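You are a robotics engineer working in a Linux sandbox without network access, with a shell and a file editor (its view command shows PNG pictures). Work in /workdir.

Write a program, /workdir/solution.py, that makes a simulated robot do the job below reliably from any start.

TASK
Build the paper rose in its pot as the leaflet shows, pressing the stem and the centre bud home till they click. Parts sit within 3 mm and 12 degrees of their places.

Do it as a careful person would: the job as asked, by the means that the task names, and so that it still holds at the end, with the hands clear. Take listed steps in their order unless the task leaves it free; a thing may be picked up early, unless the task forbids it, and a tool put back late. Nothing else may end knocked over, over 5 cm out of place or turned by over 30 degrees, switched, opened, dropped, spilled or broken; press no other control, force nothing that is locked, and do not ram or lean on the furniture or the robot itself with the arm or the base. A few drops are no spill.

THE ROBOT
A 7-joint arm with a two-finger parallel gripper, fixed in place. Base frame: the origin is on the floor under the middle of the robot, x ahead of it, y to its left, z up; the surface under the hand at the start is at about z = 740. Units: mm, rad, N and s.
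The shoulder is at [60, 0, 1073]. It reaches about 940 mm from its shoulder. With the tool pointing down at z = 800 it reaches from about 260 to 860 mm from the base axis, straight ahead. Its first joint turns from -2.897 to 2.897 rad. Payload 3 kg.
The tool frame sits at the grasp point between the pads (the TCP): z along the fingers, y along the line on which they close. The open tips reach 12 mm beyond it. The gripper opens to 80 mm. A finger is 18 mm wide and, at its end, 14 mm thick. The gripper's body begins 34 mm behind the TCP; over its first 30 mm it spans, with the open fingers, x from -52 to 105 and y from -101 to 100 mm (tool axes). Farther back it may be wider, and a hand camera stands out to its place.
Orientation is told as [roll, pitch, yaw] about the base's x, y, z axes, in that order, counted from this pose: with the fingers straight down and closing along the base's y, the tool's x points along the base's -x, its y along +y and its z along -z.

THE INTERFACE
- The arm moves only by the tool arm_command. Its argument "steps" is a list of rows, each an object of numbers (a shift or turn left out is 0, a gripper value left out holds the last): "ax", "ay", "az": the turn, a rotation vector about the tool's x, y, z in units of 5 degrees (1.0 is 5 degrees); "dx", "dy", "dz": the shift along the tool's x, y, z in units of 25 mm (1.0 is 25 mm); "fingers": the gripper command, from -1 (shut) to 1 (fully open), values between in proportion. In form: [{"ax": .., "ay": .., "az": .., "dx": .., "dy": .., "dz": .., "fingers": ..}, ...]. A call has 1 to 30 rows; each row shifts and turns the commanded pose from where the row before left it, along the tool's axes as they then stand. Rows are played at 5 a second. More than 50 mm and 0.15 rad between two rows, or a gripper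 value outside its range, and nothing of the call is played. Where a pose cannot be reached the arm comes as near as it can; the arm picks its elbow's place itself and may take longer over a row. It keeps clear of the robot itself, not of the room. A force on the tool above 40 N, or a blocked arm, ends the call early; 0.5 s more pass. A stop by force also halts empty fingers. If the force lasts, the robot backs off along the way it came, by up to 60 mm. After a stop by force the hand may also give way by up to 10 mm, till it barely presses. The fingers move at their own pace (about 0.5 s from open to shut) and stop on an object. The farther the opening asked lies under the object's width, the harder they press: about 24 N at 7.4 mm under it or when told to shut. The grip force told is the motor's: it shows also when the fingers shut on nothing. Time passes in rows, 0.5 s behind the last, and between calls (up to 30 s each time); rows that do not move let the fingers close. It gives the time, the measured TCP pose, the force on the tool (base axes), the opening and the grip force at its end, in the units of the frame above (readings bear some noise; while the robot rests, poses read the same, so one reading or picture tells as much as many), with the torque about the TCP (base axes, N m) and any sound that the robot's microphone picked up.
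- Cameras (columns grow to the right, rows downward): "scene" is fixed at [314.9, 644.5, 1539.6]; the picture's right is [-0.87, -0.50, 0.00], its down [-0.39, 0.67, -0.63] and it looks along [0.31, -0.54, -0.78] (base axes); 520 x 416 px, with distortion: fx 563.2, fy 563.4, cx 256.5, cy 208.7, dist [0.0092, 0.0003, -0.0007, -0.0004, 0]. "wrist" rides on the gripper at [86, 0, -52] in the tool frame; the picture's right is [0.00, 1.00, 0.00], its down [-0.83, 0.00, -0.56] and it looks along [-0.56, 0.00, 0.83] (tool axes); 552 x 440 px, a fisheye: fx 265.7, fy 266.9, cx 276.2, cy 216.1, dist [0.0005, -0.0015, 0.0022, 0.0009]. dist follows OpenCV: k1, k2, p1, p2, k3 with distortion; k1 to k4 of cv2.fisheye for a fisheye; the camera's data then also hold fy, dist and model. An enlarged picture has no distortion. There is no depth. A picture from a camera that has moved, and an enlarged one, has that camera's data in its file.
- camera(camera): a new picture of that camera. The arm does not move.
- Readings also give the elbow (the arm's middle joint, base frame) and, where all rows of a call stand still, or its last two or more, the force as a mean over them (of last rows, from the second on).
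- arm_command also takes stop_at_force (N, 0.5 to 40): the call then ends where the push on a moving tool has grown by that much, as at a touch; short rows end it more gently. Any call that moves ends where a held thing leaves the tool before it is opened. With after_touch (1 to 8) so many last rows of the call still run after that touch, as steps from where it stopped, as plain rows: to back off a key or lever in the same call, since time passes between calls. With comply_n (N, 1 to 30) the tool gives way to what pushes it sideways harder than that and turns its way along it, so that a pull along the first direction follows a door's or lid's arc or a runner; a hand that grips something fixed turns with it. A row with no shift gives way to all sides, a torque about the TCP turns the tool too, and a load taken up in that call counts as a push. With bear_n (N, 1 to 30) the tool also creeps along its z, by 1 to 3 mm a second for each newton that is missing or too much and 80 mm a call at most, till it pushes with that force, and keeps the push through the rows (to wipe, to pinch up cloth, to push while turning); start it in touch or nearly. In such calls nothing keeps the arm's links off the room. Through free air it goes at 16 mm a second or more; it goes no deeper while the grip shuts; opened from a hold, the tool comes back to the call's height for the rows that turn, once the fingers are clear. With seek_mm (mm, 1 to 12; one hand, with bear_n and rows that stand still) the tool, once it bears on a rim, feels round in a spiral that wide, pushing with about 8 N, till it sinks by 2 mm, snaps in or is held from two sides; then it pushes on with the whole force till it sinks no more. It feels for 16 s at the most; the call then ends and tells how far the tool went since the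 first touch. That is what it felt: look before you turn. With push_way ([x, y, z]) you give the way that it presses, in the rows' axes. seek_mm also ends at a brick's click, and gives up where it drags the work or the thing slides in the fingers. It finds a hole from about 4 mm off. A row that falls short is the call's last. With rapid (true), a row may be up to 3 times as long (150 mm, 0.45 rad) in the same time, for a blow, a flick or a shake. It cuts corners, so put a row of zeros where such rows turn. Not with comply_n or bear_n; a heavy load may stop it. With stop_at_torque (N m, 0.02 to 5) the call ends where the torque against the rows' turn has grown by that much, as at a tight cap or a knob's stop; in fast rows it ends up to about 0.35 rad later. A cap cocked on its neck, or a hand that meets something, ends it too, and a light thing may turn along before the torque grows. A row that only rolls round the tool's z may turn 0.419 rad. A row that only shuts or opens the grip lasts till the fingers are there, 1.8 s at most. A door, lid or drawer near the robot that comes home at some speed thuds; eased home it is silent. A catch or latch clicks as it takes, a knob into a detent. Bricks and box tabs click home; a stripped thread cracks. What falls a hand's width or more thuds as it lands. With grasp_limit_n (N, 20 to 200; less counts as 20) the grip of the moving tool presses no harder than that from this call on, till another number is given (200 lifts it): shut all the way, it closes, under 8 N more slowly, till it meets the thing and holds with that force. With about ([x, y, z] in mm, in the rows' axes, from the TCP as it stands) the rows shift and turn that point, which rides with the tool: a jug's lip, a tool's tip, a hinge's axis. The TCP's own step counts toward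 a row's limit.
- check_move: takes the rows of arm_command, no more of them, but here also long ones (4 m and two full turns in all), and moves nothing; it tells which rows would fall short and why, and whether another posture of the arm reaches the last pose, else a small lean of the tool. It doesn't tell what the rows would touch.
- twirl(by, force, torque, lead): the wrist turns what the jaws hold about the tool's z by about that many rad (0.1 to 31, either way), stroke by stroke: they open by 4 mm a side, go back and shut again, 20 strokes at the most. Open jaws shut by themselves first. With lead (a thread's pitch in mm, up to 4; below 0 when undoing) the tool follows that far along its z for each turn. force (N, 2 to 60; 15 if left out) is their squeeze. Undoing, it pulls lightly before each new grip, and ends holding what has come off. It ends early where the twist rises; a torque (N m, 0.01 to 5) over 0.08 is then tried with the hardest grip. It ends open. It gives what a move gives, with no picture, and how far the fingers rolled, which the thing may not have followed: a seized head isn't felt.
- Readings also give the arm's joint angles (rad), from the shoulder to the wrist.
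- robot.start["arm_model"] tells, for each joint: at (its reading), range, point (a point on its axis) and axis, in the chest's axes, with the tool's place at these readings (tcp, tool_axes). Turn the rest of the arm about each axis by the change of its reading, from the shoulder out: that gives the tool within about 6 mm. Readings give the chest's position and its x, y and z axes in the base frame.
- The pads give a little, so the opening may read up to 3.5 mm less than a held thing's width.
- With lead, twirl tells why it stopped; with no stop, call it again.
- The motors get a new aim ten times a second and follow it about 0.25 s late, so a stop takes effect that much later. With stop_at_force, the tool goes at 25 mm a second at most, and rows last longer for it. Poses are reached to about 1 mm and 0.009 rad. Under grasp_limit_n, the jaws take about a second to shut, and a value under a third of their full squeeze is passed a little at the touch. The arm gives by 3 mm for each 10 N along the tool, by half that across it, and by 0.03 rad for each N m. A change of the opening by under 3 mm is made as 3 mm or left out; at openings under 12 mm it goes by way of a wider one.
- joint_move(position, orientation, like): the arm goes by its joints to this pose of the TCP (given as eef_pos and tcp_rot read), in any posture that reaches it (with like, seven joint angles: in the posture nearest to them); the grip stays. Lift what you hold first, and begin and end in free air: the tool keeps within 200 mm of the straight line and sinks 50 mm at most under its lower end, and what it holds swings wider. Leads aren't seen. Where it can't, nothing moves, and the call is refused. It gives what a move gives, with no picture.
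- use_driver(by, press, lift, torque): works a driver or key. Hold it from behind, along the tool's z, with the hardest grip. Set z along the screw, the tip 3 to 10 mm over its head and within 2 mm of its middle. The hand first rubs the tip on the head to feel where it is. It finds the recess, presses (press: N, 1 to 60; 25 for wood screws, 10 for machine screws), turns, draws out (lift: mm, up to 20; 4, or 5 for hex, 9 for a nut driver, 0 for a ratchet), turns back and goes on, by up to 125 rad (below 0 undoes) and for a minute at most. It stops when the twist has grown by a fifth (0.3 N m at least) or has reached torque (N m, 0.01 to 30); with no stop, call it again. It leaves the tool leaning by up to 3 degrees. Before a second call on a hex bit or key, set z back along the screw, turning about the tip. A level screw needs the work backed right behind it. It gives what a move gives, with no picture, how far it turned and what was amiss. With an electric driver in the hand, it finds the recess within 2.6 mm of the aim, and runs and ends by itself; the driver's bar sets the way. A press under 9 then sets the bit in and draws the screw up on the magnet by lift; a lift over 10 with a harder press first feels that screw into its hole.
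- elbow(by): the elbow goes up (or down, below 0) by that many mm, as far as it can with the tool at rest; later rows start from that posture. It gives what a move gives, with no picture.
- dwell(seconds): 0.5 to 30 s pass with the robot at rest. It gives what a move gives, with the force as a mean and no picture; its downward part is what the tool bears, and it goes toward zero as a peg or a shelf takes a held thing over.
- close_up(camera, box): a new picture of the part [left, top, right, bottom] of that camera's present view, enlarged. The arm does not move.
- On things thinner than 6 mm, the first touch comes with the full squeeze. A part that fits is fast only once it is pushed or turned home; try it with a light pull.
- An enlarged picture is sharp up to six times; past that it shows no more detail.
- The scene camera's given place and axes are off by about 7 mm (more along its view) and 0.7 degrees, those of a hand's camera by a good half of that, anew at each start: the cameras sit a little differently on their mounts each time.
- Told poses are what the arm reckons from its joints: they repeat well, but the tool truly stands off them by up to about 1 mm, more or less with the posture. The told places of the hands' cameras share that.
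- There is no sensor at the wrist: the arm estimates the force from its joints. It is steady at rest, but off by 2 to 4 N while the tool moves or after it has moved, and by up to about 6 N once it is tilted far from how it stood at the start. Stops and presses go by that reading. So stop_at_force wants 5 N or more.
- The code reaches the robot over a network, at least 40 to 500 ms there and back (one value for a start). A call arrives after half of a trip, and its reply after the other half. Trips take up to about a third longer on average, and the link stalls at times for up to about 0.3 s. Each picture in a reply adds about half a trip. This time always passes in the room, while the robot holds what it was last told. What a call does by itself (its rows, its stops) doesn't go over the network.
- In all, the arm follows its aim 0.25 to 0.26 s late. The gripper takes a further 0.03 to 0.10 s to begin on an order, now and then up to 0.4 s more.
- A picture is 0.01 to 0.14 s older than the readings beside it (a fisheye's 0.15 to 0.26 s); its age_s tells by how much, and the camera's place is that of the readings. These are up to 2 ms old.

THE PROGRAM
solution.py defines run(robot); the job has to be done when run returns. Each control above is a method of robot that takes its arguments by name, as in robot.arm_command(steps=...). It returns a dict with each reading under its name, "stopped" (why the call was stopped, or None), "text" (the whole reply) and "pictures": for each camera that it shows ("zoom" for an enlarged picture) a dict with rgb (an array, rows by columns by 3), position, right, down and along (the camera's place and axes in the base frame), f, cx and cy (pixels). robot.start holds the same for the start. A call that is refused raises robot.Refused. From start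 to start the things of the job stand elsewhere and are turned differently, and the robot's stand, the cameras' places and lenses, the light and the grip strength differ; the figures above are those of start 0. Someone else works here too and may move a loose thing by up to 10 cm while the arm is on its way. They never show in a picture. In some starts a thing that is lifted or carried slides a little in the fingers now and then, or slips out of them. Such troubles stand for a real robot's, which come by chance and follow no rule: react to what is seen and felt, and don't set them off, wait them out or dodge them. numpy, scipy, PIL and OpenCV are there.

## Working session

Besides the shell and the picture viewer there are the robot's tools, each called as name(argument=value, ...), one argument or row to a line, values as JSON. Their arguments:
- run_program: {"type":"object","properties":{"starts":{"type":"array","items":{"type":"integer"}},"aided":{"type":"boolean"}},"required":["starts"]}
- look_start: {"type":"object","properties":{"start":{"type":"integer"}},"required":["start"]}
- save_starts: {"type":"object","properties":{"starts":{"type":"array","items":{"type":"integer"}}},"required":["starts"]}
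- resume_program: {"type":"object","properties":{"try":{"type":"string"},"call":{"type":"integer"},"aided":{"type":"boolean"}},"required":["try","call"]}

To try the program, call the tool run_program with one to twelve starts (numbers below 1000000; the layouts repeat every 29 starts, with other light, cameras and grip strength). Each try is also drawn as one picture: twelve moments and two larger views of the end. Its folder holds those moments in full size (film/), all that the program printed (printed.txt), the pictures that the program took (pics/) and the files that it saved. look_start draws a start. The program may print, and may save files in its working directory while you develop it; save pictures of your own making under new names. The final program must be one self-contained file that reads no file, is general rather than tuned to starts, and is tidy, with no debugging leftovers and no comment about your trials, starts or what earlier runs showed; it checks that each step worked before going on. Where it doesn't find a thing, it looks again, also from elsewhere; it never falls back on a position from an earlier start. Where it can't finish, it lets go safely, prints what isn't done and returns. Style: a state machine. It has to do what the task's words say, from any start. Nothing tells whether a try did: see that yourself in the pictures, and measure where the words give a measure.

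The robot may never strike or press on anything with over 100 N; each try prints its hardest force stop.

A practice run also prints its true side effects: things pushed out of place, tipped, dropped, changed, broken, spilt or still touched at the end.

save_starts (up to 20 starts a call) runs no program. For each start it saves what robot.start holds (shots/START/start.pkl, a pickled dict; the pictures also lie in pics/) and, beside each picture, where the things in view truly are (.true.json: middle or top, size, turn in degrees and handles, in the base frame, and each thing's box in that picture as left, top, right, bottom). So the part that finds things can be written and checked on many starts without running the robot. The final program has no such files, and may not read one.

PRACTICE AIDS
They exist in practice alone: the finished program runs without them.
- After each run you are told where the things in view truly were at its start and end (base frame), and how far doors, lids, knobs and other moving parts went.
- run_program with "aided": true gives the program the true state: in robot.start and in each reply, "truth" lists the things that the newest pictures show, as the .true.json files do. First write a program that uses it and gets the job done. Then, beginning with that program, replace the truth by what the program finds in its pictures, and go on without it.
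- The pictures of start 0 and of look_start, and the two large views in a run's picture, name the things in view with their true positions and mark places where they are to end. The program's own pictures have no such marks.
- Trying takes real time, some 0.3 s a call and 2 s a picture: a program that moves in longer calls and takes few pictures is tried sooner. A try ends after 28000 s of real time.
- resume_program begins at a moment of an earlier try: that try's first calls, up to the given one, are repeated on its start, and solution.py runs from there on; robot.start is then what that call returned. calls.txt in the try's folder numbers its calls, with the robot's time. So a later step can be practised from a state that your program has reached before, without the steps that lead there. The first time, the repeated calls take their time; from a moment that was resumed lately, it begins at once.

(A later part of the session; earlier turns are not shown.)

```bash
cd /workdir; cat src/m2_shapes.py src/m3_fit.py
```

```text
# ---------------------------------------------------------------- shapes

def sheet(points, closed=False):
    """Corners and triangles of a grid of points, closed into a tube if asked."""
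    rows, columns = points.shape[:2]
    i, j = np.meshgrid(np.arange(rows - 1), np.arange(columns - (not closed)), indexing="ij")
    k = (j + 1) % columns
    quads = np.stack([i * columns + j, i * columns + k, (i + 1) * columns + k, (i + 1) * columns + j], -1)
    quads = quads.reshape(-1, 4)
    return points.reshape(-1, 3), np.r_[quads[:, [0, 1, 2]], quads[:, [0, 2, 3]]]


def joined(meshes):
    starts = np.cumsum([0] + [len(corners) for corners, _ in meshes])
    return (np.concatenate([corners for corners, _ in meshes]),
            np.concatenate([triangles + start for (_, triangles), start in zip(meshes, starts)]))


def lathe(profile, count=20):
    angle = np.arange(count) * 2 * np.pi / count
    r, z = np.array(profile, float).T[..., None]
    return sheet(np.stack([r * np.cos(angle), r * np.sin(angle), z + 0 * angle], -1), closed=True)


def around(mesh, count):
    return [(mesh[0] @ yawed(k * 2 * np.pi / count).T, mesh[1]) for k in range(count)]


def box_mesh(low, high):
    corners = np.array(list(product(*zip(low, high))), float)
    quads = np.array([[0, 1, 3, 2], [4, 6, 7, 5], [0, 4, 5, 1], [2, 3, 7, 6], [0, 2, 6, 4], [1, 5, 7, 3]])
    return corners, np.r_[quads[:, [0, 1, 2]], quads[:, [0, 2, 3]]]


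def leaf(inner, outer, low, high, arch, width, bulge, count):
    along, across = np.linspace(0, 1, count)[:, None], np.array([-1.0, 0.0, 1.0])
    x = inner + (outer - inner) * along + 0 * across
    y = width * np.sin(np.pi * (0.02 + 0.975 * along) ** bulge) * across
    return sheet(np.stack([x, y, low + (high - low) * along + 4 * arch * along * (1 - along) + 0 * across], -1))


def cup(rim, disc, round2, round4, skew, flat, flare, span, belly, waist, foot, top):
    """Five overlapping petals round a disc with a hole."""
    u, v = np.linspace(-1, 1, 9), np.array([0, 0.2, 0.45, 0.75, 1])[:, None]
    z = foot + (top - round2 * u ** 2 - round4 * u ** 4 - foot) * v
    h = (z - foot) / (top - foot)
    r = disc + (rim - disc) * h * (1 + (1 - h) * (belly + waist * (1 - 2 * h)))
    r = r + v ** 0.5 * (skew * u + flat * u ** 2) + v ** 4 * flare * u ** 2
    petal = sheet(np.stack([r * np.cos(u * span), r * np.sin(u * span), z], -1))
    return around(petal, 5) + [lathe([(3.35, 0), (disc, 0), (disc, 2.5), (3.35, 2.5), (3.35, 0)])]


def tube(profile):
    """A turned part with a hole for the stem."""
    return lathe([(3.35, 0)] + profile + [(3.35, profile[-1][1]), (3.35, 0)])


def finger_boxes(opening):
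    """The fingers in the tool frame, each as the box of its tip and that of its wider root."""
    boxes = []
    for side in (-1, 1):
        for half, near, far, back, front in ((9, 0, 14.5, -7, 12), (10.5, 4, 27, -36, -7)):
            left, right = sorted(side * (opening / 2 + y) for y in (near, far))
            boxes.append(((-half, left, back), (half, right, front)))
    return boxes


HAND_BOXES = [((-32, -102, -100), (32, 102, -35)),      # body
              ((-52, -17, -90), (-32, 17, -43)),        # connector
              ((32, -15, -100), (105, 15, -56)),        # camera boom
              ((72, -17, -56), (90, 17, -44)),          # lens
              ((-50, -50, -270), (50, 50, -100))]       # wrist


def surface_points(boxes, spacing):
    points = []
    for low, high in boxes:
        grid = np.stack(np.meshgrid(*[np.linspace(a, b, int(np.ceil((b - a) / spacing)) + 1)
                                      for a, b in zip(low, high)]), -1).reshape(-1, 3)
        points.append(grid[((grid == low) | (grid == high)).any(1)])
    return np.concatenate(points)


class Shape:
    """A mesh with its edges. Only those between the `matched` heights are looked for in pictures."""

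    def __init__(self, meshes, matched=(-np.inf, np.inf)):
        self.corners, self.triangles = joined(meshes)
        faces = {}
        for face, (a, b, c) in enumerate(self.triangles.tolist()):
            for edge in ((a, b), (b, c), (c, a)):
                faces.setdefault(tuple(sorted(edge)), []).append(face)
        self.edges = np.array(list(faces))
        self.sides = np.array([(pair[0], pair[-1]) for pair in faces.values()])
        heights = self.corners[self.edges, 2]
        self.clean = ((heights >= matched[0]) & (heights <= matched[1])).all(1)
        a, b, c = self.corners[self.triangles].transpose(1, 0, 2)
        self.normals = np.cross(b - a, c - a)
        areas = norm(self.normals, axis=1) + 1e-12
        self.normals /= areas[:, None]
        self.creased = (self.normals[self.sides[:, 0]] * self.normals[self.sides[:, 1]]).sum(1) < 0.75
        self.middle = np.array([0, 0, (self.corners[:, 2].min() + self.corners[:, 2].max()) / 2])
        self.radius = norm(self.corners - self.middle, axis=1).max()
        random = np.random.default_rng(0)
        chosen = random.choice(len(areas), 1500, p=areas / areas.sum())
        self.points = (random.dirichlet([1, 1, 1], 1500)[..., None] * self.corners[self.triangles[chosen]]).sum(1)
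        self.points = np.r_[self.corners, self.points]

    def mesh_at(self, frame):
        return carried(frame, self.corners), self.triangles


@dataclass(eq=False)
class Part:
    name: str
    shape: Shape
    colour: str
    size: tuple             # length and breadth of its outline from above
    seat: float             # height of its base over the pot's rim when it is in place
    width: float            # across the place where it is gripped
    grip: tuple             # that place, with the fingers closing along y
    floor: float            # the fingers stay this far over its base
    period: float = 0       # the turn after which it looks the same; 0 if any does
    phase: float = 0        # yaw of a petal or leaf from the board's long side when it is in place
    pinch: float = 0        # the opening asked of the jaws; over 0 where a full squeeze would dent or twist it
    clear_fit: float = 0.8  # the quality of a fit that leaves no doubt


def layer(name, colour, size, seat, width, floor, phase, pinch, *petal):
    return Part(name + " petal layer", Shape(cup(*petal)), colour, size, seat, width, (0, 0, 21), floor, FIFTH,
                phase, pinch, 0.63)


FIFTH = 2 * np.pi / 5
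STEM_LENGTH, STEM_TOP, BUD_LENGTH = 98, 74, 32
STEM_MESH = lathe([(0.01, 0), (2.3, 0), (3, 1), (3, 72), (3, 97), (2.3, 98), (0.01, 98)], 16)
STEM_TIP = Shape([STEM_MESH], matched=(70, 99))
STEM = Part("stem", Shape([STEM_MESH]), "green", (100, 8), STEM_TOP - STEM_LENGTH, 6, (0, 0, 91), 70)
SPRIG = Part("leaf sprig", Shape(around(leaf(4.86, 44, 8.2, 24.4, 0.8, 12, 0.83, 9), 2)
                                 + [tube([(6.5, 0), (6.5, 29.8)])]), "green", (88, 25), 0, 13, (0, 0, 27), 10, np.pi)
CALYX = Part("calyx", Shape(around(leaf(9, 21.26, 18.64, 12.95, 0.26, 4, 0.85, 7), 5)
                            + [tube([(6.56, 0), (7, 7.63), (10.46, 16.72), (10.46, 19.7)])]),
             "green", (39, 35), 30, 41, (6.2, 0, 13), 2, FIFTH, pinch=34)
LAYERS = [
    layer("white", "white", (62, 59), 50, 61, 9, 0, 53.6,
          30.81, 15.04, 4.44, 2.87, 0.29, 0.46, 0.84, 0.71, 1.03, 0.5, -0.59, 22.87),
    layer("cream", "cream", (55, 51), 53, 52, 10, FIFTH / 2, 45.6,
          26.55, 12.89, 3.59, 4.75, 0.33, 0.42, 0.88, 0.72, 0.99, 0.48, -0.55, 22.76),
    layer("pale pink", "pink", (47, 43), 56, 44, 11, 0, 37.6,
          22.46, 10.83, 4.79, 2.45, 0.34, 0.07, 1.49, 0.7, 0.98, 0.84, 0.36, 22.98),
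    layer("deep pink", "magenta", (40, 36), 59, 35.5, 12.5, FIFTH / 2, 29.5,
          18.22, 8.73, 3.87, 4.57, 0.21, 0.23, 1.63, 0.73, 0.92, 1.12, 0.59, 22.77),
    layer("red", "red", (31, 27), 62, 27.5, 14, 0, 21,
          13.94, 6.67, 2.83, 5.75, 0.32, 0.14, 1.58, 0.75, 0.74, 1.08, 1.18, 22.88)]
BUD_PROFILE = [(3.35, 9), (3.35, 0), (5.6, 0), (7.5, 4.95), (8.3, 11.1), (7.7, 18.5), (6, 18.6), (8, 21), (7.3, 25.5),
               (4.5, 30.5), (0.01, 30.5)]
BUD = Part("centre bud", Shape([lathe(BUD_PROFILE)], matched=(0, 18.55)), "red", (31, 18), 65, 17, (0, 0, 25), 16)
PARTS = [STEM, SPRIG, CALYX] + LAYERS + [BUD]

POT = Shape([lathe([(37, -40), (43, -6.4), (45.9, -6.4), (45.9, 0.6), (42.2, 0.6), (42, -1.1), (5.5, -1.1), (3.3, -3.4),
                    (3.3, -20)], 40)])
TABLE_TOP, BOARD_SIZE, BOARD_THICKNESS, POT_HEIGHT = 740, np.array([600, 260]), 9, 50
POT_ON_BOARD, HOLDER_ON_BOARD = np.array([0, 40, POT_HEIGHT]), np.array([-105, 70, 0])
PEGS_ON_BOARD = [(-205, 58, 0), (125, 58, 0), (225, 58, 0), (-215, -50, 0), (-115, -50, 0), (30, -70, 0),
                 (125, -50, 0), (225, -50, 0)]


# ---------------------------------------------------------------- fitting shapes to enlarged pictures

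CONTRASTS = np.array([[1 / 3, 1 / 3, 1 / 3], [1.3, -1.3, 0], [-0.65, -0.65, 1.3]], np.float32).T


def depths(view, pixels, triangles):
    """The depth of the first of the triangles (camera frame) at each pixel; huge where there is none."""
    rays = np.c_[(pixels - view.centre) / view.focus, np.ones(len(pixels))]
    duals = np.cross(np.roll(triangles, -1, 1), np.roll(triangles, -2, 1))
    duals /= (duals[:, 0] * triangles[:, 0]).sum(1)[:, None, None] + 1e-9
    a, b, c = rays @ duals.transpose(1, 2, 0)
    return 1 / np.where((a >= 0) & (b >= 0) & (c >= 0), a + b + c, 0).max(1, initial=1e-9)


class Outline:
    """Points on the edges that a shape shows in a view: their places, pixels, normals and weights."""

    def __init__(self, shape, frame, view, spacing=9):
        seen_from = inv(view.camera) @ frame
        corners = carried(seen_from, shape.corners)
        facing = (shape.normals @ seen_from[:3, :3].T * corners[shape.triangles[:, 0]]).sum(1) > 0
        one, other = shape.sides.T
        chosen = np.flatnonzero(((one == other) | (facing[one] != facing[other]) | shape.creased) & shape.clean)
        ends = view.pixels(corners)[shape.edges[chosen]]
        runs = ends[:, 1] - ends[:, 0]
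        marks = np.r_[0, np.cumsum(norm(runs, axis=1))]
        steps = np.linspace(0, len(chosen), int(min(marks[-1] / spacing, 900)) + 2)
        steps = np.interp(steps * marks[-1] / len(chosen), marks, np.arange(len(marks)))[1:-1]
        index = steps.astype(int)
        start, end = corners[shape.edges[chosen[index]]].transpose(1, 0, 2)
        local = start + (end - start) * (steps - index)[:, None]
        pixels, depth = view.pixels(local), local[:, 2]
        normals = runs[index] @ [[0, -1], [1, 0]] / norm(runs[index], axis=1, keepdims=True)

        far, near = -np.sort([-depths(view, pixels + side * normals, corners[shape.triangles])
                              for side in (1.2, -1.2)], 0)
        keep = (near > depth - 1.2) | ((far > depth + 1.5) & (near > depth - 4))
        keep &= (far > depth + 3) | shape.creased[chosen[index]]
        keep &= ((pixels > 6) & (pixels < view.size - 6)).all(1) & (depth > 10)
        for side in (4, -4):
            keep &= depths(view, pixels + side * normals, view.blockers) > depth
        self.local, self.pixels, self.normals = local[keep], pixels[keep], normals[keep]
        self.weights = np.where(far[keep] > 1e8, 1, 0.36)
        self.scale = view.focus[0] / max(place_of(seen_from, shape.middle)[2], 10)

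    def best_shift(self, view, reach):
        """The shift in pixels, up to `reach` mm, that lays the outline best on the picture's edges."""
        n = int(reach * self.scale / 2) + 1
        maps = np.pad(view.edge_maps, ((0, 0), (n, n), (n, n)))
        ways = np.round(bearing(self.normals) * 8 / np.pi).astype(int) % 8
        votes = np.zeros((2 * n + 1, 2 * n + 1))
        for way, (x, y) in zip(ways, np.round(self.pixels / 2).astype(int)):
            votes += maps[way, y:y + 2 * n + 1, x:x + 2 * n + 1]
        shifts = np.stack(np.meshgrid(*[np.arange(-n, n + 1)] * 2), -1).reshape(-1, 2)
        return 2.0 * shifts[np.argmax(votes.ravel() * (1 - 0.15 * (shifts ** 2).sum(1) / n ** 2))]

    def nearest_edges(self, view, spread):
        """How far along its normal each point finds an edge (pixels), and how sure that is (0 to 1)."""
        offsets = np.arange(-2.5 * spread - 1, 2.5 * spread + 1.1, 0.5)
        lines = self.pixels[:, None] + self.normals[:, None] * offsets[:, None]
        along = self.normals[:, None] @ [[0, 1], [-1, 0]]
        profile = sum(sampled(view.smooth, lines + k * along) for k in (-3, -1.5, 0, 1.5, 3)) / 5
        slope = 2 * ndimage.gaussian_filter1d(profile, 2, axis=1, order=1)
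        steep = norm(slope @ CONTRASTS, axis=2)
        contrast = norm(slope / (ndimage.gaussian_filter1d(profile, 4, axis=1) + 12) @ CONTRASTS, axis=2)
        peak = (steep[:, 1:-1] >= steep[:, :-2]) & (steep[:, 1:-1] > steep[:, 2:])
        sure = peak * (contrast / (contrast + 0.04))[:, 1:-1] ** 2
        i, k = np.arange(len(sure)), (sure * np.exp(-0.5 * (offsets[1:-1] / spread) ** 2)).argmax(1)
        a, b, c = steep[i, k], steep[i, k + 1], steep[i, k + 2]
        return offsets[k + 1] + np.clip(0.25 * (a - c) / np.minimum(a - 2 * b + c, -1e-9), -0.5, 0.5), sure[i, k]


class Fit:
    """The pose of a shape that best explains the edges in some views.

    `doubt` tells how far the first guess may be off: three shifts of the point at height `pivot` on
    the shape's axis, then three turns, in the axes in which the cameras' poses are given. With
    `mount_doubt` the camera's place on the hand is corrected too. `quality` is the share of the
    outline that lies on edges, in the worst view.
    """

    def __init__(self, shape, guess, views, doubt, pivot=None, reach=4.0, mount_doubt=(1e-6,) * 6,
                 spreads=(None, 8, 6, 4, 3, 2, 2)):
        self.shape, self.guess, self.views = shape, guess, views
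        self.pivot = place_of(guess, shape.middle if pivot is None else pivot * UP)
        self.doubt = np.r_[doubt, mount_doubt, np.full(3 * len(views), 0.25 if len(views) > 1 else 1e-6)]
        self.change = np.zeros(len(self.doubt))
        self.quality = 0.0
        for spread in spreads:
            if not self.improve(spread, reach):
                self.quality = 0.0
                break

    @property
    def frame(self):
        rotation = turn(self.change[3:6])
        return pose(rotation, self.pivot + self.change[:3] - rotation @ self.pivot) @ self.guess

    @property
    def correction(self):
        return pose(turn(self.change[9:12]), self.change[6:9])

    def improve(self, spread, reach):
        """One round of finding edges and moving the shape to them; False if too little of it shows."""
        rows, errors, weights, shares = [], [], [], []
        for number, view in enumerate(self.views):
            own = slice(12 + 3 * number, 15 + 3 * number)
            view = view.moved_to(shifted(view.camera @ self.correction, self.change[own]))
            outline = Outline(self.shape, self.frame, view)
            if len(outline.weights) < 12:
                return False
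            if spread:
                offsets, sure = outline.nearest_edges(view, spread)
            else:
                offsets, sure = outline.normals @ outline.best_shift(view, reach), 1
            local, normals = outline.local, outline.normals
            slopes = np.c_[normals, -(normals * local[:, :2]).sum(1) / local[:, 2]]
            outer = slopes @ view.camera[:3, :3].T
            levers = carried(view.camera, local) - self.pivot - self.change[:3]
            row = np.zeros((len(local), len(self.doubt)))
            row[:, :12] = np.c_[outer, np.cross(levers, outer), -slopes, -np.cross(local, slopes)]
            row[:, own] = -outer
            rows.append(row)
            errors.append(offsets * local[:, 2] / view.focus[0])
            weights.append(outline.weights * sure)
            on_edge = np.minimum(sure / 0.3, 1) * np.exp(-0.5 * (errors[-1] / 0.35) ** 2)
            shares.append(np.average(on_edge, weights=outline.weights))
        self.quality = min(shares)
        rows, errors, weights = np.concatenate(rows), np.concatenate(errors), np.concatenate(weights) / 0.4 ** 2
        step = np.zeros(len(self.doubt))
        for _ in range(6):
            trust = weights / (1 + ((errors - rows @ step) / (0.07 * (spread or 100))) ** 2)
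            normal = rows.T @ (rows * trust[:, None]) + np.diag(self.doubt ** -2)
            step = np.linalg.solve(normal, rows.T @ (trust * errors) - self.change / self.doubt ** 2)
        self.change = self.change + step
        return True


def silhouette(part, view, tint, target, shade):
    """The patch of the part's colour that an enlarged view shows at the target, or None.
    What is darker than most of it by more than `shade` (a logarithm) is left out."""
    red, blue, light = colours(cv2.GaussianBlur(view.rgb, (0, 0), 1.2 if part is SPRIG else 2), tint)
    mask = colour_mask(part.colour, red, blue)
    local = view.local(target)
    near = np.zeros(mask.shape, np.uint8)
    scale = view.focus[0] / local[2]
    cv2.circle(near, tuple(view.pixels(local).astype(int).tolist()), int(part.shape.radius * scale), 1, -1)
    near = near.astype(bool)
    if (mask & near).any():
        mask &= light > np.percentile(light[mask & near], 75) - shade
    if part is SPRIG:
        labels, count = ndimage.label(ndimage.distance_transform_edt(~mask) < 2.5 * scale)
    else:
        thinnest = 0.5 if part is CALYX else 1.6
        core = ndimage.distance_transform_edt(mask) > thinnest * scale
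        labels, count = ndimage.label(ndimage.distance_transform_edt(~core) < thinnest * scale + 1)
    areas = np.bincount(labels[near & mask], minlength=count + 1)[1:]
    if not count or areas.max() < 100 * scale ** 2:
        return None
    return ndimage.binary_fill_holes(mask & (labels == areas.argmax() + 1))


def all_rotations(period, count=300):
    """Rotations spread evenly over all that look different; the first ones stand upright."""
    index = np.arange(count)
    leans = np.arccos(1 - 2 * index / (count - 1))[:, None] * yawed(2.39996 * index)[..., 0]
    return (turn(leans)[:, None] @ yawed(np.arange(0, max(period, 0.1) - 1e-6, rad(9)))).reshape(-1, 3, 3)


def matched_frames(part, views, masks, target):
    """Poses of the part in all rotations, each laid on the silhouettes, and its misfit in mm."""
    rotations, ways = all_rotations(part.period), yawed(np.arange(24) * np.pi / 12)[:, :2, 0]
    frames = pose(rotations, target - rotations @ part.shape.middle)
    corners = part.shape.corners[norm(part.shape.corners[:, :2], axis=1) > 3.4].astype(np.float32)
    rims = [cv2.convexHull(cv2.findNonZero(mask.astype(np.uint8)))[:, 0] for mask in masks]
    for _ in range(3):
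        rows, errors, shown = [], [], []
        for view, rim in zip(views, rims):
            pixels = view.pixels(carried((inv(view.camera) @ frames).astype(np.float32), corners))
            outmost = rim[(rim @ ways.T).argmax(0)]
            scale = view.focus[0] / view.local(target)[2]
            slopes = np.c_[ways, -(ways * (outmost - view.centre) / view.focus).sum(1)]
            rows.append(slopes @ view.camera[:3, :3].T)
            errors.append(((outmost * ways).sum(1) - (ways @ flipped(pixels)).max(2)) / scale)
            shown.append((pixels, scale))
        errors = np.concatenate(errors, 1)
        frames = shifted(frames, errors @ np.linalg.pinv(np.concatenate(rows)).T)
    misfit = abs(errors).mean(1)
    for mask, (pixels, scale) in zip(masks, shown):
        outside = sampled(ndimage.distance_transform_edt(~mask).astype(np.float32), pixels) / scale
        misfit += 3 * outside.mean(1) / len(masks)
    return frames, misfit


def difference(part, a, b):
    """The angle between poses of a part, up to its symmetry."""
    lean, yaw = lean_and_yaw(flipped(a[..., :3, :3]) @ b[..., :3, :3])
    return np.hypot(norm(lean, axis=-1), wrapped(yaw, part.period) if part.period else 0)


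def roughness(part, frame, views, height):
    """How strong the edges are that the views show at that height of the part's axis."""
    spots = carried(frame, np.array(list(product((-2.5, 0, 2.5), repeat=3))) + height * UP)[None]
    return np.mean([sampled(view.edge_maps.max(0), view.pixels(view.local(spots)) / 2).mean() for view in views])


def pose_on_table(part, views, tint, target, levels):
    """The fit of a loose part to two views, or None. It is likely to rest between those two levels."""

    def floating(frames):
        lowest = (frames[..., 2, :3] @ part.shape.corners.T).min(-1) + frames[..., 2, 3]
        return np.clip(np.maximum(levels[0] - lowest, lowest - levels[1]) - 1.5, 0, 5)

    def merit(fit):
        frills = roughness(part, fit.frame, views, 24) - roughness(part, fit.frame, views, 9) if part is BUD else 0
        return fit.quality - 0.02 * floating(fit.frame) + frills

    fits = []
    for shade in (0.55, 9, 0.3) if part.colour == "white" else (9, 0.55):
        masks = [silhouette(part, view, tint, target, shade) for view in views]
        if any(mask is None for mask in masks):
            continue
        frames, misfit = matched_frames(part, views, masks, target)
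        misfit += 0.1 * floating(frames)
        for _ in range(7):
            frame = frames[misfit.argmin()]
            misfit[difference(part, frame, frames) < rad(20)] = np.inf
            fits.append(Fit(part.shape, frame, views, [3, 3, 3, 0.2, 0.2, 0.2], spreads=(12, 8, 6, 4, 3, 2, 2)))
        if max(fit.quality for fit in fits) > part.clear_fit:
            break
    return max(fits, key=merit, default=None)
```

```bash
cd /workdir; cat src/m4_site.py
```

```text
# ---------------------------------------------------------------- the work site

CELL = 2.0
MAP_LOW, MAP_HIGH = np.array([-560, -520]), np.array([560, 440])
MAP_X, MAP_Y = np.meshgrid(*[np.arange(a, b + 1, CELL) for a, b in zip(MAP_LOW, MAP_HIGH)])
ON_BOARD = (abs(MAP_X) <= BOARD_SIZE[0] / 2) & (abs(MAP_Y) <= BOARD_SIZE[1] / 2)


def greenness(rgb):
    light = np.log(rgb.astype(np.float32) + 4)
    return np.clip(light[..., 1] - np.maximum(light[..., 0], light[..., 2]), -0.06, 0.1)


def find_rectangle(green, cell, angles):
    """The board in a top view of greenness: contrast of its outline, middle (cells), angle."""
    best = (-np.inf, None, None)
    middle = (np.array(green.shape[::-1]) - 1) / 2

    def total(image, grown):
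        size = tuple(int(n) | 1 for n in np.round((BOARD_SIZE + 2 * grown) / cell))
        return cv2.boxFilter(image, -1, size, normalize=False, borderType=cv2.BORDER_CONSTANT)

    for angle in angles:
        warp = cv2.getRotationMatrix2D(tuple(middle), np.degrees(angle), 1)
        image = cv2.warpAffine(green, warp, green.shape[::-1])
        contrast = (total(image, 16) - 2 * total(image, 0) + total(image, -16)) * cell ** 2
        _, peak, _, spot = cv2.minMaxLoc(contrast / (32 * BOARD_SIZE.sum()))
        if peak > best[0]:
            best = (peak, cv2.invertAffineTransform(warp) @ [*spot, 1], angle)
    return best


def board_from_afar(views, height):
    """A first pose of the board from pictures of the whole table, or None."""
    x, y = np.meshgrid(np.arange(-200, 1400, 4.0), np.arange(-1200, 1200, 4.0))
    points = np.stack([x, y, np.full_like(x, height)], -1)
    green, count = np.zeros(x.shape, np.float32), np.zeros(x.shape, np.float32)
    for view in views:
        pixels, seen = view_of(view, points)
        green += seen * greenness(sampled(view.rgb, pixels))
        count += seen
    contrast, spot, angle = find_rectangle(green / np.maximum(count, 1), 4, rad(np.arange(0, 180, 2.5)))
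    if contrast < 0.05:
        return None
    place = points[0, 0] + np.r_[4 * spot, 0]
    facing_away = (yawed(angle)[:, 1] @ place) > 0
    return pose(yawed(angle + np.pi * (not facing_away)), place)


def view_of(view, points):
    """The pixels of points, and which of them lie in the picture and clear of the hand."""
    local = view.local(points)
    pixels = view.pixels(local)
    free = np.zeros(view.size[::-1], np.uint8)
    free[3:-3, 3:-3] = 255
    for triangle in view.blockers:
        corners = view.pixels(triangle).round().astype(np.int32)
        cv2.fillConvexPoly(free, corners, 0)
        cv2.polylines(free, [corners], True, 0, 25)
    seen = (sampled(free, pixels) == 255) & (local[..., 2] > 0.52 * norm(local, axis=-1))
    if len(view.blockers):
        seen &= local[..., 1] < 0.65 * local[..., 2]
    return pixels, seen


def colours(rgb, tint):
    """Redness and blueness against the board's own colour, and brightness, all as logarithms."""
    rgb = rgb.astype(np.float32) + 4
    light = np.log(rgb)
    return light[..., 0] - light[..., 1] - tint[0], light[..., 2] - light[..., 1] - tint[1], np.log(rgb.mean(-1))


def colour_mask(colour, red, blue):
    if colour == "green":
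        return (red < -0.17) & (blue < -0.48)
    if colour == "white":
        return (red > -0.04) & (red < 0.2) & (blue < -0.06) & (blue > -0.28)
    if colour == "cream":
        return (red > 0) & (red < 0.5) & (blue < -0.28)
    return (red > (0.25 if colour == "pink" else 0.55)) & (blue > -0.25)


@dataclass
class Blob:
    """A patch of one colour in a top view that may be a part."""
    colour: str
    place: np.ndarray
    size: np.ndarray
    heading: float
    hue: tuple
    doubt: float
    steepness: float

    def frame(self, part, board):
        """A rough pose of the part if this is it: upright, but for a stem, which cannot stand."""
        rotation = board[:3, :3] @ yawed(self.heading) @ turn([0, rad(90) * (part is STEM), 0])
        return pose(rotation, self.place - rotation @ part.shape.middle)

    def mismatch(self, part):
        red, blue = self.hue
        if self.colour != (part.colour if part.colour in ("green", "white", "cream") else "pink"):
            return 100.0
        hue = {"pink": max(red - 0.65, 0) / 0.1, "magenta": max(0.27 * red + 0.08 - blue, 0.8 - red, 0) / 0.1,
               "red": max(blue - 0.25 * red, 0.8 - red, 0) / 0.1}.get(part.colour, 0)
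        sizes = [part.size] + [(20, 18)] * (part is BUD)
        size = min(norm(np.log(self.size / size) / [0.14, 0.2]) for size in sizes)
        return min(np.hypot(size, hue) + self.doubt, 100.0)


class TopView:
    """A wide picture, redrawn over the map at the height of the board's top."""

    def __init__(self, view, board):
        self.view = view
        self.points = carried(board, np.stack([MAP_X, MAP_Y, 0 * MAP_X], -1))
        pixels, self.seen = view_of(view, self.points)
        self.rgb = sampled(view.rgb, pixels)
        rays = view.camera[:3, 3] - self.points
        self.steepness = self.seen * rays[..., 2] / norm(rays, axis=-1)

    def tint(self):
        red, blue, _ = colours(self.rgb[self.seen & ON_BOARD], (0, 0))
        return np.median(red), np.median(blue)

    def read_colours(self, tint):
        """Marks what is bare mat or bare board."""
        self.red, self.blue, light = colours(self.rgb, tint)
        grain = 3 * np.exp(-light)
        mat = np.hypot(self.red + 0.26, self.blue + 0.2) < 0.11 + grain
        level = np.clip(40 * (light - 0.5 * mat), 0, 255).astype(np.uint8)
        self.bright = level - cv2.medianBlur(level, 61).astype(float) > 40 * 0.3
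        grey = np.hypot(self.red, self.blue) < 0.13 + grain
        board = grey & ON_BOARD & ~(self.bright & (self.blue < -0.05))
        edge = ndimage.binary_dilation(ON_BOARD, iterations=3) & ~ndimage.binary_erosion(ON_BOARD, iterations=3)
        mixed = edge & (self.red < 0.1) & (abs(self.blue - 0.77 * self.red) < 0.11)
        self.bare = mat | board | mixed

    def blobs(self):
        for colour in ("green", "white", "cream", "pink"):
            mask = colour_mask(colour, self.red, self.blue) & (self.steepness > 0.55)
            if colour == "white":
                mask = ndimage.binary_closing(mask & ~self.bare, iterations=2)
            if colour != "green":
                mask = ndimage.binary_opening(mask, iterations=2)
            labels, _ = ndimage.label(ndimage.binary_dilation(mask, iterations=1 + (colour == "green")))
            for index, box in enumerate(ndimage.find_objects(labels), 1):
                box = tuple(slice(max(side.start - 5, 0), side.stop + 5) for side in box)
                grown = labels[box] == index
                own = grown & mask[box]
                if not 25 < own.sum() < 2000:
                    continue
                ring = ndimage.binary_dilation(grown, iterations=4) & ~ndimage.binary_dilation(grown, iterations=1)
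                doubt = 6 * (~self.bare[box][ring]).mean() + 6 * (~self.seen[box][ring]).mean()
                cells = np.c_[MAP_X[box][own], MAP_Y[box][own]]
                axes = np.linalg.eigh(np.cov(cells.T))[1][:, ::-1]
                steepness = self.steepness[box][own].mean()
                place = self.points[box][own].mean(0)
                ray = self.view.camera[:3, 3] - place
                place = place + ray / ray[2] * (12 - BOARD_THICKNESS * (not ON_BOARD[box][own].any()))
                yield Blob(colour, place, np.ptp(cells @ axes, axis=0) + 1, bearing(axes[:, 0]),
                           (np.median(self.red[box][own]), np.median(self.blue[box][own])), doubt, steepness)


def leaflet_edge(covered):
    """The ends of the leaflet's foot: the longest straight front of what stands behind the board, or None."""
    behind = ndimage.binary_opening(covered & (MAP_Y > BOARD_SIZE[1] / 2 + 4), np.ones((15, 3)))
    x, y = MAP_X[0], np.where(behind.any(0), MAP_Y[behind.argmax(0), 0], np.nan)
    best = []
    for i in range(0, len(x) - 100, 5):
        slope = (y[i + 100] - y[i]) / (x[i + 100] - x[i])
        on_line = abs(y[i] + slope * (x - x[i]) - y) < 4
        runs, _ = ndimage.label(ndimage.binary_closing(on_line, iterations=12) | on_line)
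        chosen = np.flatnonzero(on_line & (runs == runs[i]))
        best = max(best, chosen, key=len)
    if len(best) * CELL < 280:
        return None
    ends = x[best[[0, -1]]]
    return np.c_[ends, np.polyval(np.polyfit(x[best], y[best], 1), ends)]


class Site:
    """The board's pose and a map of heights over it, for keeping the hand clear of things."""

    def __init__(self, board):
        self.board, self.loose, self.placed = board, {}, {}
        self.set_board(board)
        self.leaflet = np.array([[-280.0, 150], [280, 150]])
        self.clutter = np.zeros_like(MAP_X)
        self.covered = np.zeros_like(ON_BOARD)
        self.tint = np.zeros(2)

    def set_board(self, board):
        self.placed = {part: board @ inv(self.board) @ frame for part, frame in self.placed.items()}
        self.board = board
        self.pot = pose(board[:3, :3], place_of(board, POT_ON_BOARD))

    def trace_board(self, views):
        """Improves the board's pose from wide pictures taken over it."""
        tops = [TopView(view, self.board) for view in views]
        weights = [top.steepness ** 8 for top in tops]
        green = sum(greenness(top.rgb) * weight for top, weight in zip(tops, weights)) / (sum(weights) + 1e-9)
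        contrast, spot, angle = find_rectangle(green.astype(np.float32), CELL, rad(np.arange(-5, 5.1, 0.5)))
        if contrast < 0.05:
            raise Setback("the board is not where it seemed to be")
        self.set_board(self.board @ pose(yawed(angle), np.r_[MAP_LOW + CELL * spot, 0]))

    def survey(self, views):
        """Maps the leaflet and other clutter from wide pictures; returns the blobs that may be parts."""
        tops = [TopView(view, self.board) for view in views]
        self.tint = np.array(max(tops, key=lambda top: top.steepness[ON_BOARD].sum()).tint())
        for top in tops:
            top.read_colours(self.tint)
        steep = np.array([top.steepness > 0.55 for top in tops])
        self.covered = steep.any(0) & ~(steep & [top.bare for top in tops]).any(0)
        edge = leaflet_edge(self.covered)
        if edge is not None:
            self.leaflet = edge
        blobs = []
        found = [blob for top in tops for blob in top.blobs() if not self.is_rose(blob, top.view)]
        for blob in sorted(found, key=lambda blob: blob.doubt - 8 * blob.steepness):
            if all(norm((blob.place - other.place)[:2]) > 22 or blob.colour != other.colour for other in blobs):
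                blobs.append(blob)
        return blobs

    def is_rose(self, blob, view):
        """Whether the line of sight to the blob passes through the pot or what stands in it."""
        ray = view.camera[:3, 3] - blob.place
        top = 90 if self.placed else 0
        heights = self.pot[2, 3] + np.linspace(-POT_HEIGHT + 10, top, 12) - blob.place[2]
        offsets = norm((blob.place + np.outer(heights / ray[2], ray) - self.pot[:3, 3])[:, :2], axis=1)
        return (offsets < np.where(heights < POT_HEIGHT, 44, 5 + 26 * (len(self.placed) > 3))).any()

    def map_clutter(self):
        """Gives heights to all that the survey saw, but for the parts and fixtures that have their own."""
        covered = self.covered & (self.distances(self.pot[:3, 3]) > 62 + 25 * bool(self.placed))
        covered &= ~ndimage.binary_dilation(np.isfinite(self.leaflet_heights()), iterations=3)
        for part, frame in self.loose.items():
            covered &= self.distances(place_of(frame, part.shape.middle)) > min(part.size[0], 88) / 2 + 7
        covered = ndimage.binary_opening(covered, np.ones((2, 2)))
        depth = ndimage.distance_transform_edt(covered) * CELL
        self.clutter = np.where(covered, np.clip(1.5 * depth + 4, 11, 85), 0)

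    def on_board(self, point):
        return place_of(inv(self.board), point)

    def distances(self, point):
        x, y, _ = self.on_board(point)
        return np.hypot(MAP_X - x, MAP_Y - y)

    def leaflet_heights(self):
        start, end = self.leaflet
        x, y = (end - start) / norm(end - start)
        along = (MAP_X - start[0]) * x + (MAP_Y - start[1]) * y
        behind = (MAP_Y - start[1]) * x - (MAP_X - start[0]) * y
        inside = (along > -8) & (along < norm(end - start) + 8) & (behind > -4) & (behind < 210)
        return np.where(inside, np.minimum(3.2 * (behind + 4), 265), -np.inf)

    def heights(self, without=()):
        """Heights over the board's top of all that stands there, but for some parts."""
        heights = np.where(ON_BOARD, 0.0, -BOARD_THICKNESS) + self.clutter
        heights = np.maximum(heights, self.leaflet_heights())
        heights[self.distances(place_of(self.board, HOLDER_ON_BOARD)) < 13] = 21
        for peg in PEGS_ON_BOARD:
            heights[self.distances(place_of(self.board, peg)) < 3.5] = 8
        for radius, top in ((50, 12), (47, POT_HEIGHT)):
            heights[self.distances(self.pot[:3, 3]) < radius] = top
        for part, frame in {**self.loose, **self.placed}.items():
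            if part not in without:
                points = carried(inv(self.board) @ frame, part.shape.points)
                np.maximum.at(heights, self.cells(points), points[:, 2])
        return heights.astype(np.float32)

    def levels(self, point, radius):
        """The lowest and the highest bare surface within that radius of the point."""
        on_board = ON_BOARD[self.distances(point) < radius]
        return self.board[2, 3] - BOARD_THICKNESS * np.array([not on_board.all(), not on_board.any()])

    def rested(self, part, frame):
        """The pose of a part, raised if it seems to sink a little into the table or the board."""
        points = carried(inv(self.board) @ frame, part.shape.corners)
        on_board = (abs(points[:, :2]) < BOARD_SIZE / 2 - 3).all(1)
        sunk = -(points[:, 2] + BOARD_THICKNESS * ~on_board).min()
        return shifted(frame, sunk * UP) if 0 < sunk < 3 else frame

    def stem(self):
        return self.placed[STEM] if self.placed else self.loose[STEM]

    def mouth(self):
        """Where the next part begins to go on: the stem's tip, or the hole in the pot."""
        if self.placed:
            return place_of(self.placed[STEM], STEM_LENGTH * UP)
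        return self.pot[:3, 3] - 3 * UP

    def home(self, part):
        return pose(self.pot[:3, :3] @ yawed(part.phase), np.r_[self.mouth()[:2], self.pot[2, 3] + part.seat])

    def before_last(self):
        """The site as it will be when all parts but the last are in place."""
        site = copy(self)
        site.placed = {part: self.home(part) for part in PARTS[:-1]}
        site.loose = {}
        return site

    def rose(self, without=()):
        """The mesh of the pot and of what is in place on it."""
        meshes = [part.shape.mesh_at(frame) for part, frame in self.placed.items() if part not in without]
        return joined(meshes + [POT.mesh_at(self.pot)] * (POT not in without))

    def rose_points(self):
        return np.concatenate([carried(self.pot, POT.corners)]
                              + [carried(frame, part.shape.points[:900]) for part, frame in self.placed.items()])

    @staticmethod
    def cells(points):
        index = np.clip((points[..., :2] - MAP_LOW) / CELL + 0.5, 0, (MAP_HIGH - MAP_LOW) / CELL).astype(np.intp)
        return index[..., 1], index[..., 0]


class Room:
    """Free space at one moment, at a tight and at a wide berth."""

    def __init__(self, site, without=()):
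        self.site = site
        self.bare = site.heights(without)
        self.tight, self.wide = [cv2.dilate(self.bare, cv2.getStructuringElement(cv2.MORPH_ELLIPSE, (n, n)))
                                 for n in (3, 13)]

    def gap(self, frames, points, heights):
        """For each frame, the least height of the points that it carries over the map."""
        frames = (inv(self.site.board) @ frames).astype(np.float32)
        gaps = []
        for first in range(0, len(frames), 200):
            local = carried(frames[first:first + 200], points)
            gaps.append((local[..., 2] - heights[self.site.cells(local)]).min(1))
        return np.concatenate(gaps) if gaps else np.zeros(0)


BODY_POINTS = np.r_[surface_points(HAND_BOXES[:4], 7), surface_points(HAND_BOXES[4:], 17)]


def hand_points(*openings):
    return np.concatenate([BODY_POINTS] + [surface_points(finger_boxes(opening), 3.7) for opening in openings])
```

```bash
cd /workdir; cat src/m5_plan.py
```

```text
# ---------------------------------------------------------------- ways and viewpoints

def tool_rotations(leans, yaws):
    """Tool rotations for every lean (level turn vector) and yaw."""
    return (turn(leans)[:, None] @ yawed(np.asarray(yaws)) @ HAND_DOWN).reshape(-1, 3, 3)


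def outward_leans(point, degrees):
    """Leans that point the fingers away from the robot, or towards it if below 0."""
    return np.outer(rad(degrees), yawed(bearing(point)) @ [0, -1, 0])


class Pilot:
    """Takes the hand from place to place and to viewpoints without touching anything."""

    def __init__(self, arm, eye, site):
        self.arm, self.eye, self.site = arm, eye, site
        self.load = np.zeros((0, 3))

    def points(self):
        return np.r_[hand_points(self.arm.width), self.load]

    def route(self, goal, room):
        """A clear way to the goal, or None: the waypoints up, the posture to swing to, and the waypoints down
        from there. A short way runs straight, with no swing."""
        arm, points = self.arm, self.points()
        level, ends = self.site.board[2, 3], np.stack([arm.aim, goal])
        least = min(room.gap(ends, points, room.tight).min(), 3) - 1
        (posture,), (strain,) = arm.postures(goal[None])
        if np.isinf(strain):
            return None
        if abs(posture - arm.joints).max() < 0.7 and room.gap(between(*ends, 10), points, room.wide).min() > 10:
            return [], None, [goal]
        top = ends[:, 2, 3].max()
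        for height, inward in ((top, 0), (top + 35, 0), (level + 190, 0), (level + 240, 0), (level + 240, 80),
                               (level + 330, 140)):
            over = shifted(ends, np.outer(np.maximum(height - ends[:, 2, 3], 0), UP))
            near = shifted(over, -inward * yawed(bearing(over[:, :3, 3]))[..., 0])
            legs = [np.r_[between(a, b, 10), between(b, c, 10)] for a, b, c in zip(ends, over, near)]
            if room.gap(np.concatenate(legs), points, room.tight).min() < least:
                continue
            (first, _), (last, strain) = arm.postures(near[:1], arm.joints), arm.postures(legs[1][::-3], posture)
            across = arm.kinematics(np.linspace(first[0], last[0], 60))[0]
            if (np.isfinite(np.r_[strain, arm.strain(legs[0][::-3])]).all()
                    and room.gap(across, points, room.wide).min() > 15):
                return [over[0], near[0]], last[0], [near[1], over[1], goal]
        return None

    def path(self, waypoints):
        """The rows' poses through the waypoints, with a pause at each corner."""
        legs = [np.r_[between(a, b, 30 if len(self.load) else 42), b[None]]
                for a, b in zip([self.arm.aim] + waypoints, waypoints) if not np.allclose(a, b, atol=1e-3)]
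        return np.concatenate(legs + [np.zeros((0, 4, 4))])

    def travel(self, goal, then=(), room=None):
        """Goes to the goal if it, and the poses that are to follow, can be reached; tells whether it did."""
        way = self.route(goal, room or Room(self.site))
        if way is None:
            return False
        up, posture, down = way
        if up:
            self.arm.follow(self.path(up))
            try:
                self.arm.swing(down[0], posture)
            except self.arm.robot.Refused:
                return False
        if not self.arm.can_follow(self.path(down + list(then))):
            return False
        self.arm.follow(self.path(down))
        return True

    def viewpoints(self, target, rotations, rows, distances, columns):
        """Tool poses that put the target at those angles of the picture: one group for each choice of
        rotation, row and distance, and in it one pose for each column."""
        mount = self.eye.mount
        row, distance, column = np.meshgrid(rad(rows), distances, rad(columns), indexing="ij")
        rays = np.stack([np.sin(column), np.cos(column) * np.sin(row), np.cos(column) * np.cos(row)], -1)
        in_tool = carried(mount, (rays * distance[..., None]).reshape(-1, 3))
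        tools = pose(rotations[:, None], target - in_tool @ flipped(rotations))
        return tools.reshape(-1, len(columns), 4, 4)

    def look(self, target, radius, groups, steep=rad(70), above=None, cost=0.0):
        """Takes pictures of the target from the best group of viewpoints; wide ones if there is no radius."""
        room, flat = Room(self.site), groups.reshape(-1, 4, 4)
        rays = (flat @ self.eye.mount)[:, :3, 3] - target
        elevation = np.arcsin(rays[:, 2] / norm(rays, axis=1))
        cost = (np.repeat(cost + np.zeros(len(groups)), groups.shape[1]) + 40 * abs(elevation - steep)
                + 10 * tool_tilt(flat) + 0.08 * norm(rays, axis=1)
                + 5 * abs(tool_coordinates(flat)[:, 6] - tool_coordinates(self.arm.aim)[6]))
        cost += np.where(room.gap(flat, self.points(), room.wide) > 8, 0, np.inf)
        if above is not None:
            cost += 60 * self.hidden(room, target, rays, radius, above)
        clear = np.isfinite(cost)
        cost[clear] += self.arm.strain(flat[clear])
        cost = cost.reshape(len(groups), -1).mean(1)
        for _ in range(12):
            if np.isinf(cost.min()):
                break
            group, views = groups[cost.argmin()], []
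            for tool in sorted(group, key=lambda frame: norm(frame[:3, 3] - self.arm.aim[:3, 3])):
                if not self.travel(tool, room=room):
                    break
                views.append(self.eye.zoom(target, radius) if radius else self.eye.wide())
            else:
                return views
            cost[cost.argmin()] = np.inf
            cost += 15 * (angle_between(groups[:, 0], group[0]) < 0.01)
        raise Setback("no viewpoint is in reach")

    def hidden(self, room, target, rays, radius, above):
        """The share of a disc round the target that things taller than `above` hide along each ray."""
        disc = target + np.r_[[[0, 0, 0]], yawed(np.arange(6) * np.pi / 3)[..., 0] * radius * 0.5]
        points = disc[:, None] + rays[:, None, None] * np.linspace(0.02, 0.9, 50)[:, None]
        local = carried(inv(self.site.board), points)
        tops = room.tight[self.site.cells(local)]
        return ((tops > local[..., 2]) & (tops > above - self.site.board[2, 3])).any(2).mean(1)

    def overview(self, x, y):
        """A wide picture from high over that place of the board."""
        target = place_of(self.site.board, (x, y, 0))
        yaw = bearing(self.site.board[:3, 1])
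        rotations = tool_rotations(outward_leans(target, [-15, -8, 0, 10, 20]), [yaw])
        return self.look(target, None, self.viewpoints(target, rotations, [-15], [350], [0]), rad(90))[0]

    def look_twice(self, target, radius, turned=0.0):
        """Two enlarged pictures of a thing on the table from either side of it."""
        yaws = bearing(target) + turned + rad([0, 45, -45, 90, -90, 135, 180])
        rotations = tool_rotations(outward_leans(target, [0, 15, 30]), yaws)
        groups = self.viewpoints(target, rotations, [-20, -8], [160, 200, 250], [-22, 22])
        return self.look(target, radius, groups, above=target[2] + 25)

    def look_like(self, target, radius, tool):
        """Two enlarged pictures with the hand turned much like that pose, so that the errors of both cancel."""
        lean, yaw = tool_coordinates(tool)[3:6], tool_coordinates(tool)[6]
        leans = np.r_[np.outer([1, 0.65, 0.3], lean), lean / 2 + outward_leans(target, [15])]
        rotations = tool_rotations(leans, yaw + rad([0, 35, -35]))
        groups = np.concatenate([self.viewpoints(target, rotations, [2, -14, -30], [135, 165, 210], columns)
                                 for columns in ([-20, 20], [-36, 0], [0, 36])])
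        askew = np.repeat([0, 6, 6], len(groups) // 3)
        return self.look(target, radius, groups, cost=60 * angle_between(groups[:, 0], tool) + askew)


# ---------------------------------------------------------------- grips

GAPE, APPROACH = 8, 40
FINGER_CORNERS = [(x * side, 0, z) for x, z in ((9, 12), (10.5, -7), (10.5, -30)) for side in (-1, 1)]


@dataclass
class Grip:
    tool: np.ndarray        # the tool's pose in the part's frame
    width: float
    cost: float


def box_gaps(tools, points, boxes):
    """For each tool pose, the least distance of the points from boxes that ride on the tool."""
    low, high = np.array(boxes, np.float32).transpose(1, 0, 2)[:, :, None]
    gaps = []
    for frame in inv(tools):
        local = carried(frame, points).astype(np.float32)
        gaps.append((np.maximum(np.maximum(low - local, local - high), 0) ** 2).sum(-1).min())
    return np.sqrt(gaps)


def ranked(cost):
    """The indices of the finite costs, the lowest first."""
    return np.argsort(cost)[:np.isfinite(cost).sum()]


def all_grips(part, frame, spot, endwise):
    """Poses of the tool in the part's frame for all ways to grip it at a spot, how poor each is, and a
    number that alike grips share. An endwise grip closes along the part's axis."""
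    if part is CALYX:
        turns = np.arange(5) * FIFTH        # by the tips of two sepals
    elif part in LAYERS:
        turns = rad(np.arange(0, 180, 12))
    else:
        turns = rad(np.arange(0, 1 if endwise else 180, 15)) + (bearing(frame[2]) if tilt_of(frame) > 0.2 else 0)
    grid = np.meshgrid(turns, rad(np.arange(-180, 180, 5)), [0, np.pi], np.arange(-6, 7, 2.0),
                       np.arange(1, 10.1, 1.0), indexing="ij")
    turned, pitch, flip, aside, ahead = (values.ravel() for values in grid)
    rotations = turn([rad(90) * endwise, 0, 0]) @ turn(np.outer(pitch, [0, 1, 0])) @ HAND_DOWN @ yawed(flip)
    grips = pose(yawed(turned)) @ pose(rotations, spot) @ pose(place=-np.c_[aside, 0 * aside, ahead])
    cost = 15 / (9 - abs(aside)) + 15 / (12 - ahead) + 15 * endwise + 8 * abs(aside) * (part is CALYX)
    cost += 2 * (tool_tilt(grips) / rad(30)) ** 2 + 2 * (tool_tilt(frame @ grips) / rad(25)) ** 2
    if part in LAYERS:
        cost += 30 * abs(wrapped(turned, FIFTH / 2))
    return grips, cost, np.arange(len(grips)) // grid[0][0, 0, 0].size * 2 + (ahead > 9)


class Planner:
    """Chooses how to grip a part, how to hold it over the stem, and where to put it down."""

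    def __init__(self, arm, eye, site):
        self.arm, self.eye, self.site = arm, eye, site

    def picks(self, part, frame, spot, width, threading=False, endwise=False):
        """The grips at a spot that are clear and in reach where the part lies, the best first."""
        grips, cost, kind = all_grips(part, frame, spot, endwise)
        keep = tool_tilt(frame @ grips) < rad(56)
        if threading:
            spare = carried(grips, FINGER_CORNERS)[..., 2].min(1) - part.floor
            keep &= (spare > -0.01) & (tool_tilt(grips) < rad(101))
            cost += (part is BUD) * 8 / (abs(spare) + 1.5)
        grips, cost, kind = grips[keep], cost[keep], kind[keep]
        cost += threading * 4 * (tool_tilt(grips) / rad(50)) ** 4
        if threading and not part.period:
            sight = place_of(grips, self.eye.mount[:3, 3]) - spot
            cost += 100 * np.maximum(sight[:, 2] / norm(sight, axis=1) - 0.7, 0)

        room, fingers = Room(self.site, (part, STEM)), finger_boxes(width + GAPE)
        tips = surface_points(fingers[::2] + finger_boxes(width)[::2], 5)
        gaps = room.gap(frame @ grips, tips[tips[:, 2] > 5], room.tight)
        cost += np.where(gaps > 0.6, 4 / np.maximum(gaps, 0.6), np.inf)
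        own = part.shape.points[:700]
        best = {}
        for index in ranked(cost):
            if kind[index] not in best and len(best) < 300:
                if box_gaps(grips[index][None], own, HAND_BOXES + fingers)[0] > 0.5:
                    best[kind[index]] = index
        grips, cost = grips[list(best.values())], cost[list(best.values())]

        tools = frame @ grips
        for back in (0, 10, 20, APPROACH):
            ways = tools @ pose(place=-back * UP)
            gaps = room.gap(ways, BODY_POINTS, room.tight)
            cost += np.where(gaps > 1.5, 30 / np.maximum(gaps, 1.5), np.inf)
            cost[room.gap(ways, surface_points(fingers, 3.7), room.tight) < 0.3] = np.inf
            if part is not STEM:
                stem = carried(self.site.stem(), np.outer(np.arange(STEM_LENGTH + 1), UP))
                cost[box_gaps(ways, stem, HAND_BOXES + fingers) < 7] = np.inf
        cost += 0.3 * np.maximum(20 - room.gap(tools, BODY_POINTS, room.wide), 0)
        cost += np.maximum(self.arm.strain(tools), self.arm.strain(shifted(tools, 45 * UP)))
        return [Grip(grips[index], width, cost[index]) for index in ranked(cost)]

    def mountings(self, part, grips):
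        """For each grip, the tool's poses with the part at the mouth in each of its turns, and their costs.
        The sprig may go on turned wrongly, as that lets it be taken again from a better side."""
        yaws = rad(np.arange(0, 360, 18))
        wrong = abs(wrapped(yaws, part.period or yaws[1])) > 0.01
        if part is not SPRIG:
            yaws, wrong = yaws[~wrong], wrong[~wrong]
        tools = pose(self.site.pot[:3, :3] @ yawed(yaws + part.phase), self.site.mouth()) @ grips[:, None]
        flat, room = tools.reshape(-1, 4, 4), Room(self.site, (STEM,))
        low = shifted(flat, -(22 if part is STEM else 8) * UP)
        cost = np.where(room.gap(low, BODY_POINTS, room.tight) > 5, 0, np.inf)
        cost += 0.2 * np.maximum(25 - room.gap(low, BODY_POINTS, room.wide), 0)
        clear = np.isfinite(cost)
        cost[clear] += np.max([self.arm.strain(shifted(flat[clear], rise * UP)) for rise in (-10, 60)], 0)
        cost += 1.5 * abs(tool_coordinates(flat)[:, 6] - bearing(flat[:, :3, 3]))
        return tools, cost.reshape(tools.shape[:2]) + 30 * wrong

    def grips(self, part, frame):
        """Grips with which the part can go straight on to the stem, the best first; else any that lift it."""
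        grips = self.picks(part, frame, part.grip, part.width, threading=True)[:80]
        if grips:
            cost = [grip.cost for grip in grips] + self.mountings(part, np.array([g.tool for g in grips]))[1].min(1)
            grips = [grips[index] for index in ranked(cost)]
        if not grips:
            spots = [part.grip] + [z * UP for z in {STEM: (30, 50, 70), SPRIG: (4,), BUD: (7, 15)}.get(part, ())]
            grips = [grip for spot in spots for grip in self.picks(part, frame, spot, part.width)]
            if part is BUD:
                grips += self.picks(part, frame, part.shape.middle, 32, endwise=True)
            grips.sort(key=lambda grip: grip.cost)
        return grips

    def depth(self, part, tool):
        """How far the tool can sink from that pose at the mouth before the hand comes near the rose."""
        depths = np.arange(0, self.site.mouth()[2] - self.site.home(part)[2, 3] - (3.4 if part is BUD else 1.5), 0.5)
        tools, room = shifted(tool, -np.outer(depths, UP)), Room(self.site, (STEM,))
        boxes = HAND_BOXES + finger_boxes(part.width - 3) + finger_boxes(part.width + GAPE)
        clear = (box_gaps(tools, self.site.rose_points(), boxes) > 1.2) & (room.gap(tools, BODY_POINTS, room.tight) > 4)
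        clear &= np.repeat(np.isfinite(self.arm.strain(tools[::8])), 8)[:len(tools)]
        return depths[max(np.argmin(np.r_[clear, False]) - 1, 0)]

    def put_downs(self, part, hold):
        """Tool poses that set the held part on a free spot of the board, the best first: upright if it can be,
        else lying with its top towards the robot, which suits a slanted grip."""
        room = Room(self.site)
        free = ndimage.distance_transform_edt(room.bare == 0)[::8, ::8] * CELL
        spots = carried(self.site.board, np.stack([MAP_X, MAP_Y, 0 * MAP_X], -1)[::8, ::8])
        merit = np.minimum(free, 45) + 0.1 * np.minimum(self.site.distances(self.site.pot[:3, 3])[::8, ::8], 200)
        merit -= 0.1 * abs(norm(spots[..., :2], axis=-1) - 600)
        spots = spots.reshape(-1, 3)[np.argsort(-merit, axis=None)[:18:3]]
        pitches = turn(np.outer(rad(np.arange(-60, 61, 5)), [0, 1, 0]))
        rotations = (yawed(rad(np.arange(0, 360, 30)))[:, None] @ pitches @ HAND_DOWN).reshape(-1, 3, 3)
        frames = pose(rotations) @ hold
        feet = place_of(frames, part.shape.middle)
        feet[:, 2] = carried(frames, part.shape.corners)[..., 2].min(1)
        tools = pose(rotations, spots[:, None] - feet).reshape(-1, 4, 4)
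        frames = tools @ hold
        outward = (frames[:, :3, 2] * yawed(bearing(frames[:, :3, 3]))[..., 0]).sum(1)
        lying = 80 * abs(tilt_of(frames) - rad(110 if part is SPRIG else 90)) + 25 + 10 * outward
        upright = 80 * tilt_of(frames) + 1000 * (part is STEM)
        cost = 5 * tool_tilt(tools) + np.minimum(upright, lying + 1000 * (part in LAYERS))
        clear = room.gap(tools, BODY_POINTS, room.tight) > 6
        clear &= room.gap(tools, surface_points(finger_boxes(self.arm.width + GAPE), 5), room.tight) > -0.5
        return tools[clear][ranked(cost[clear] + self.arm.strain(tools[clear]))]
```

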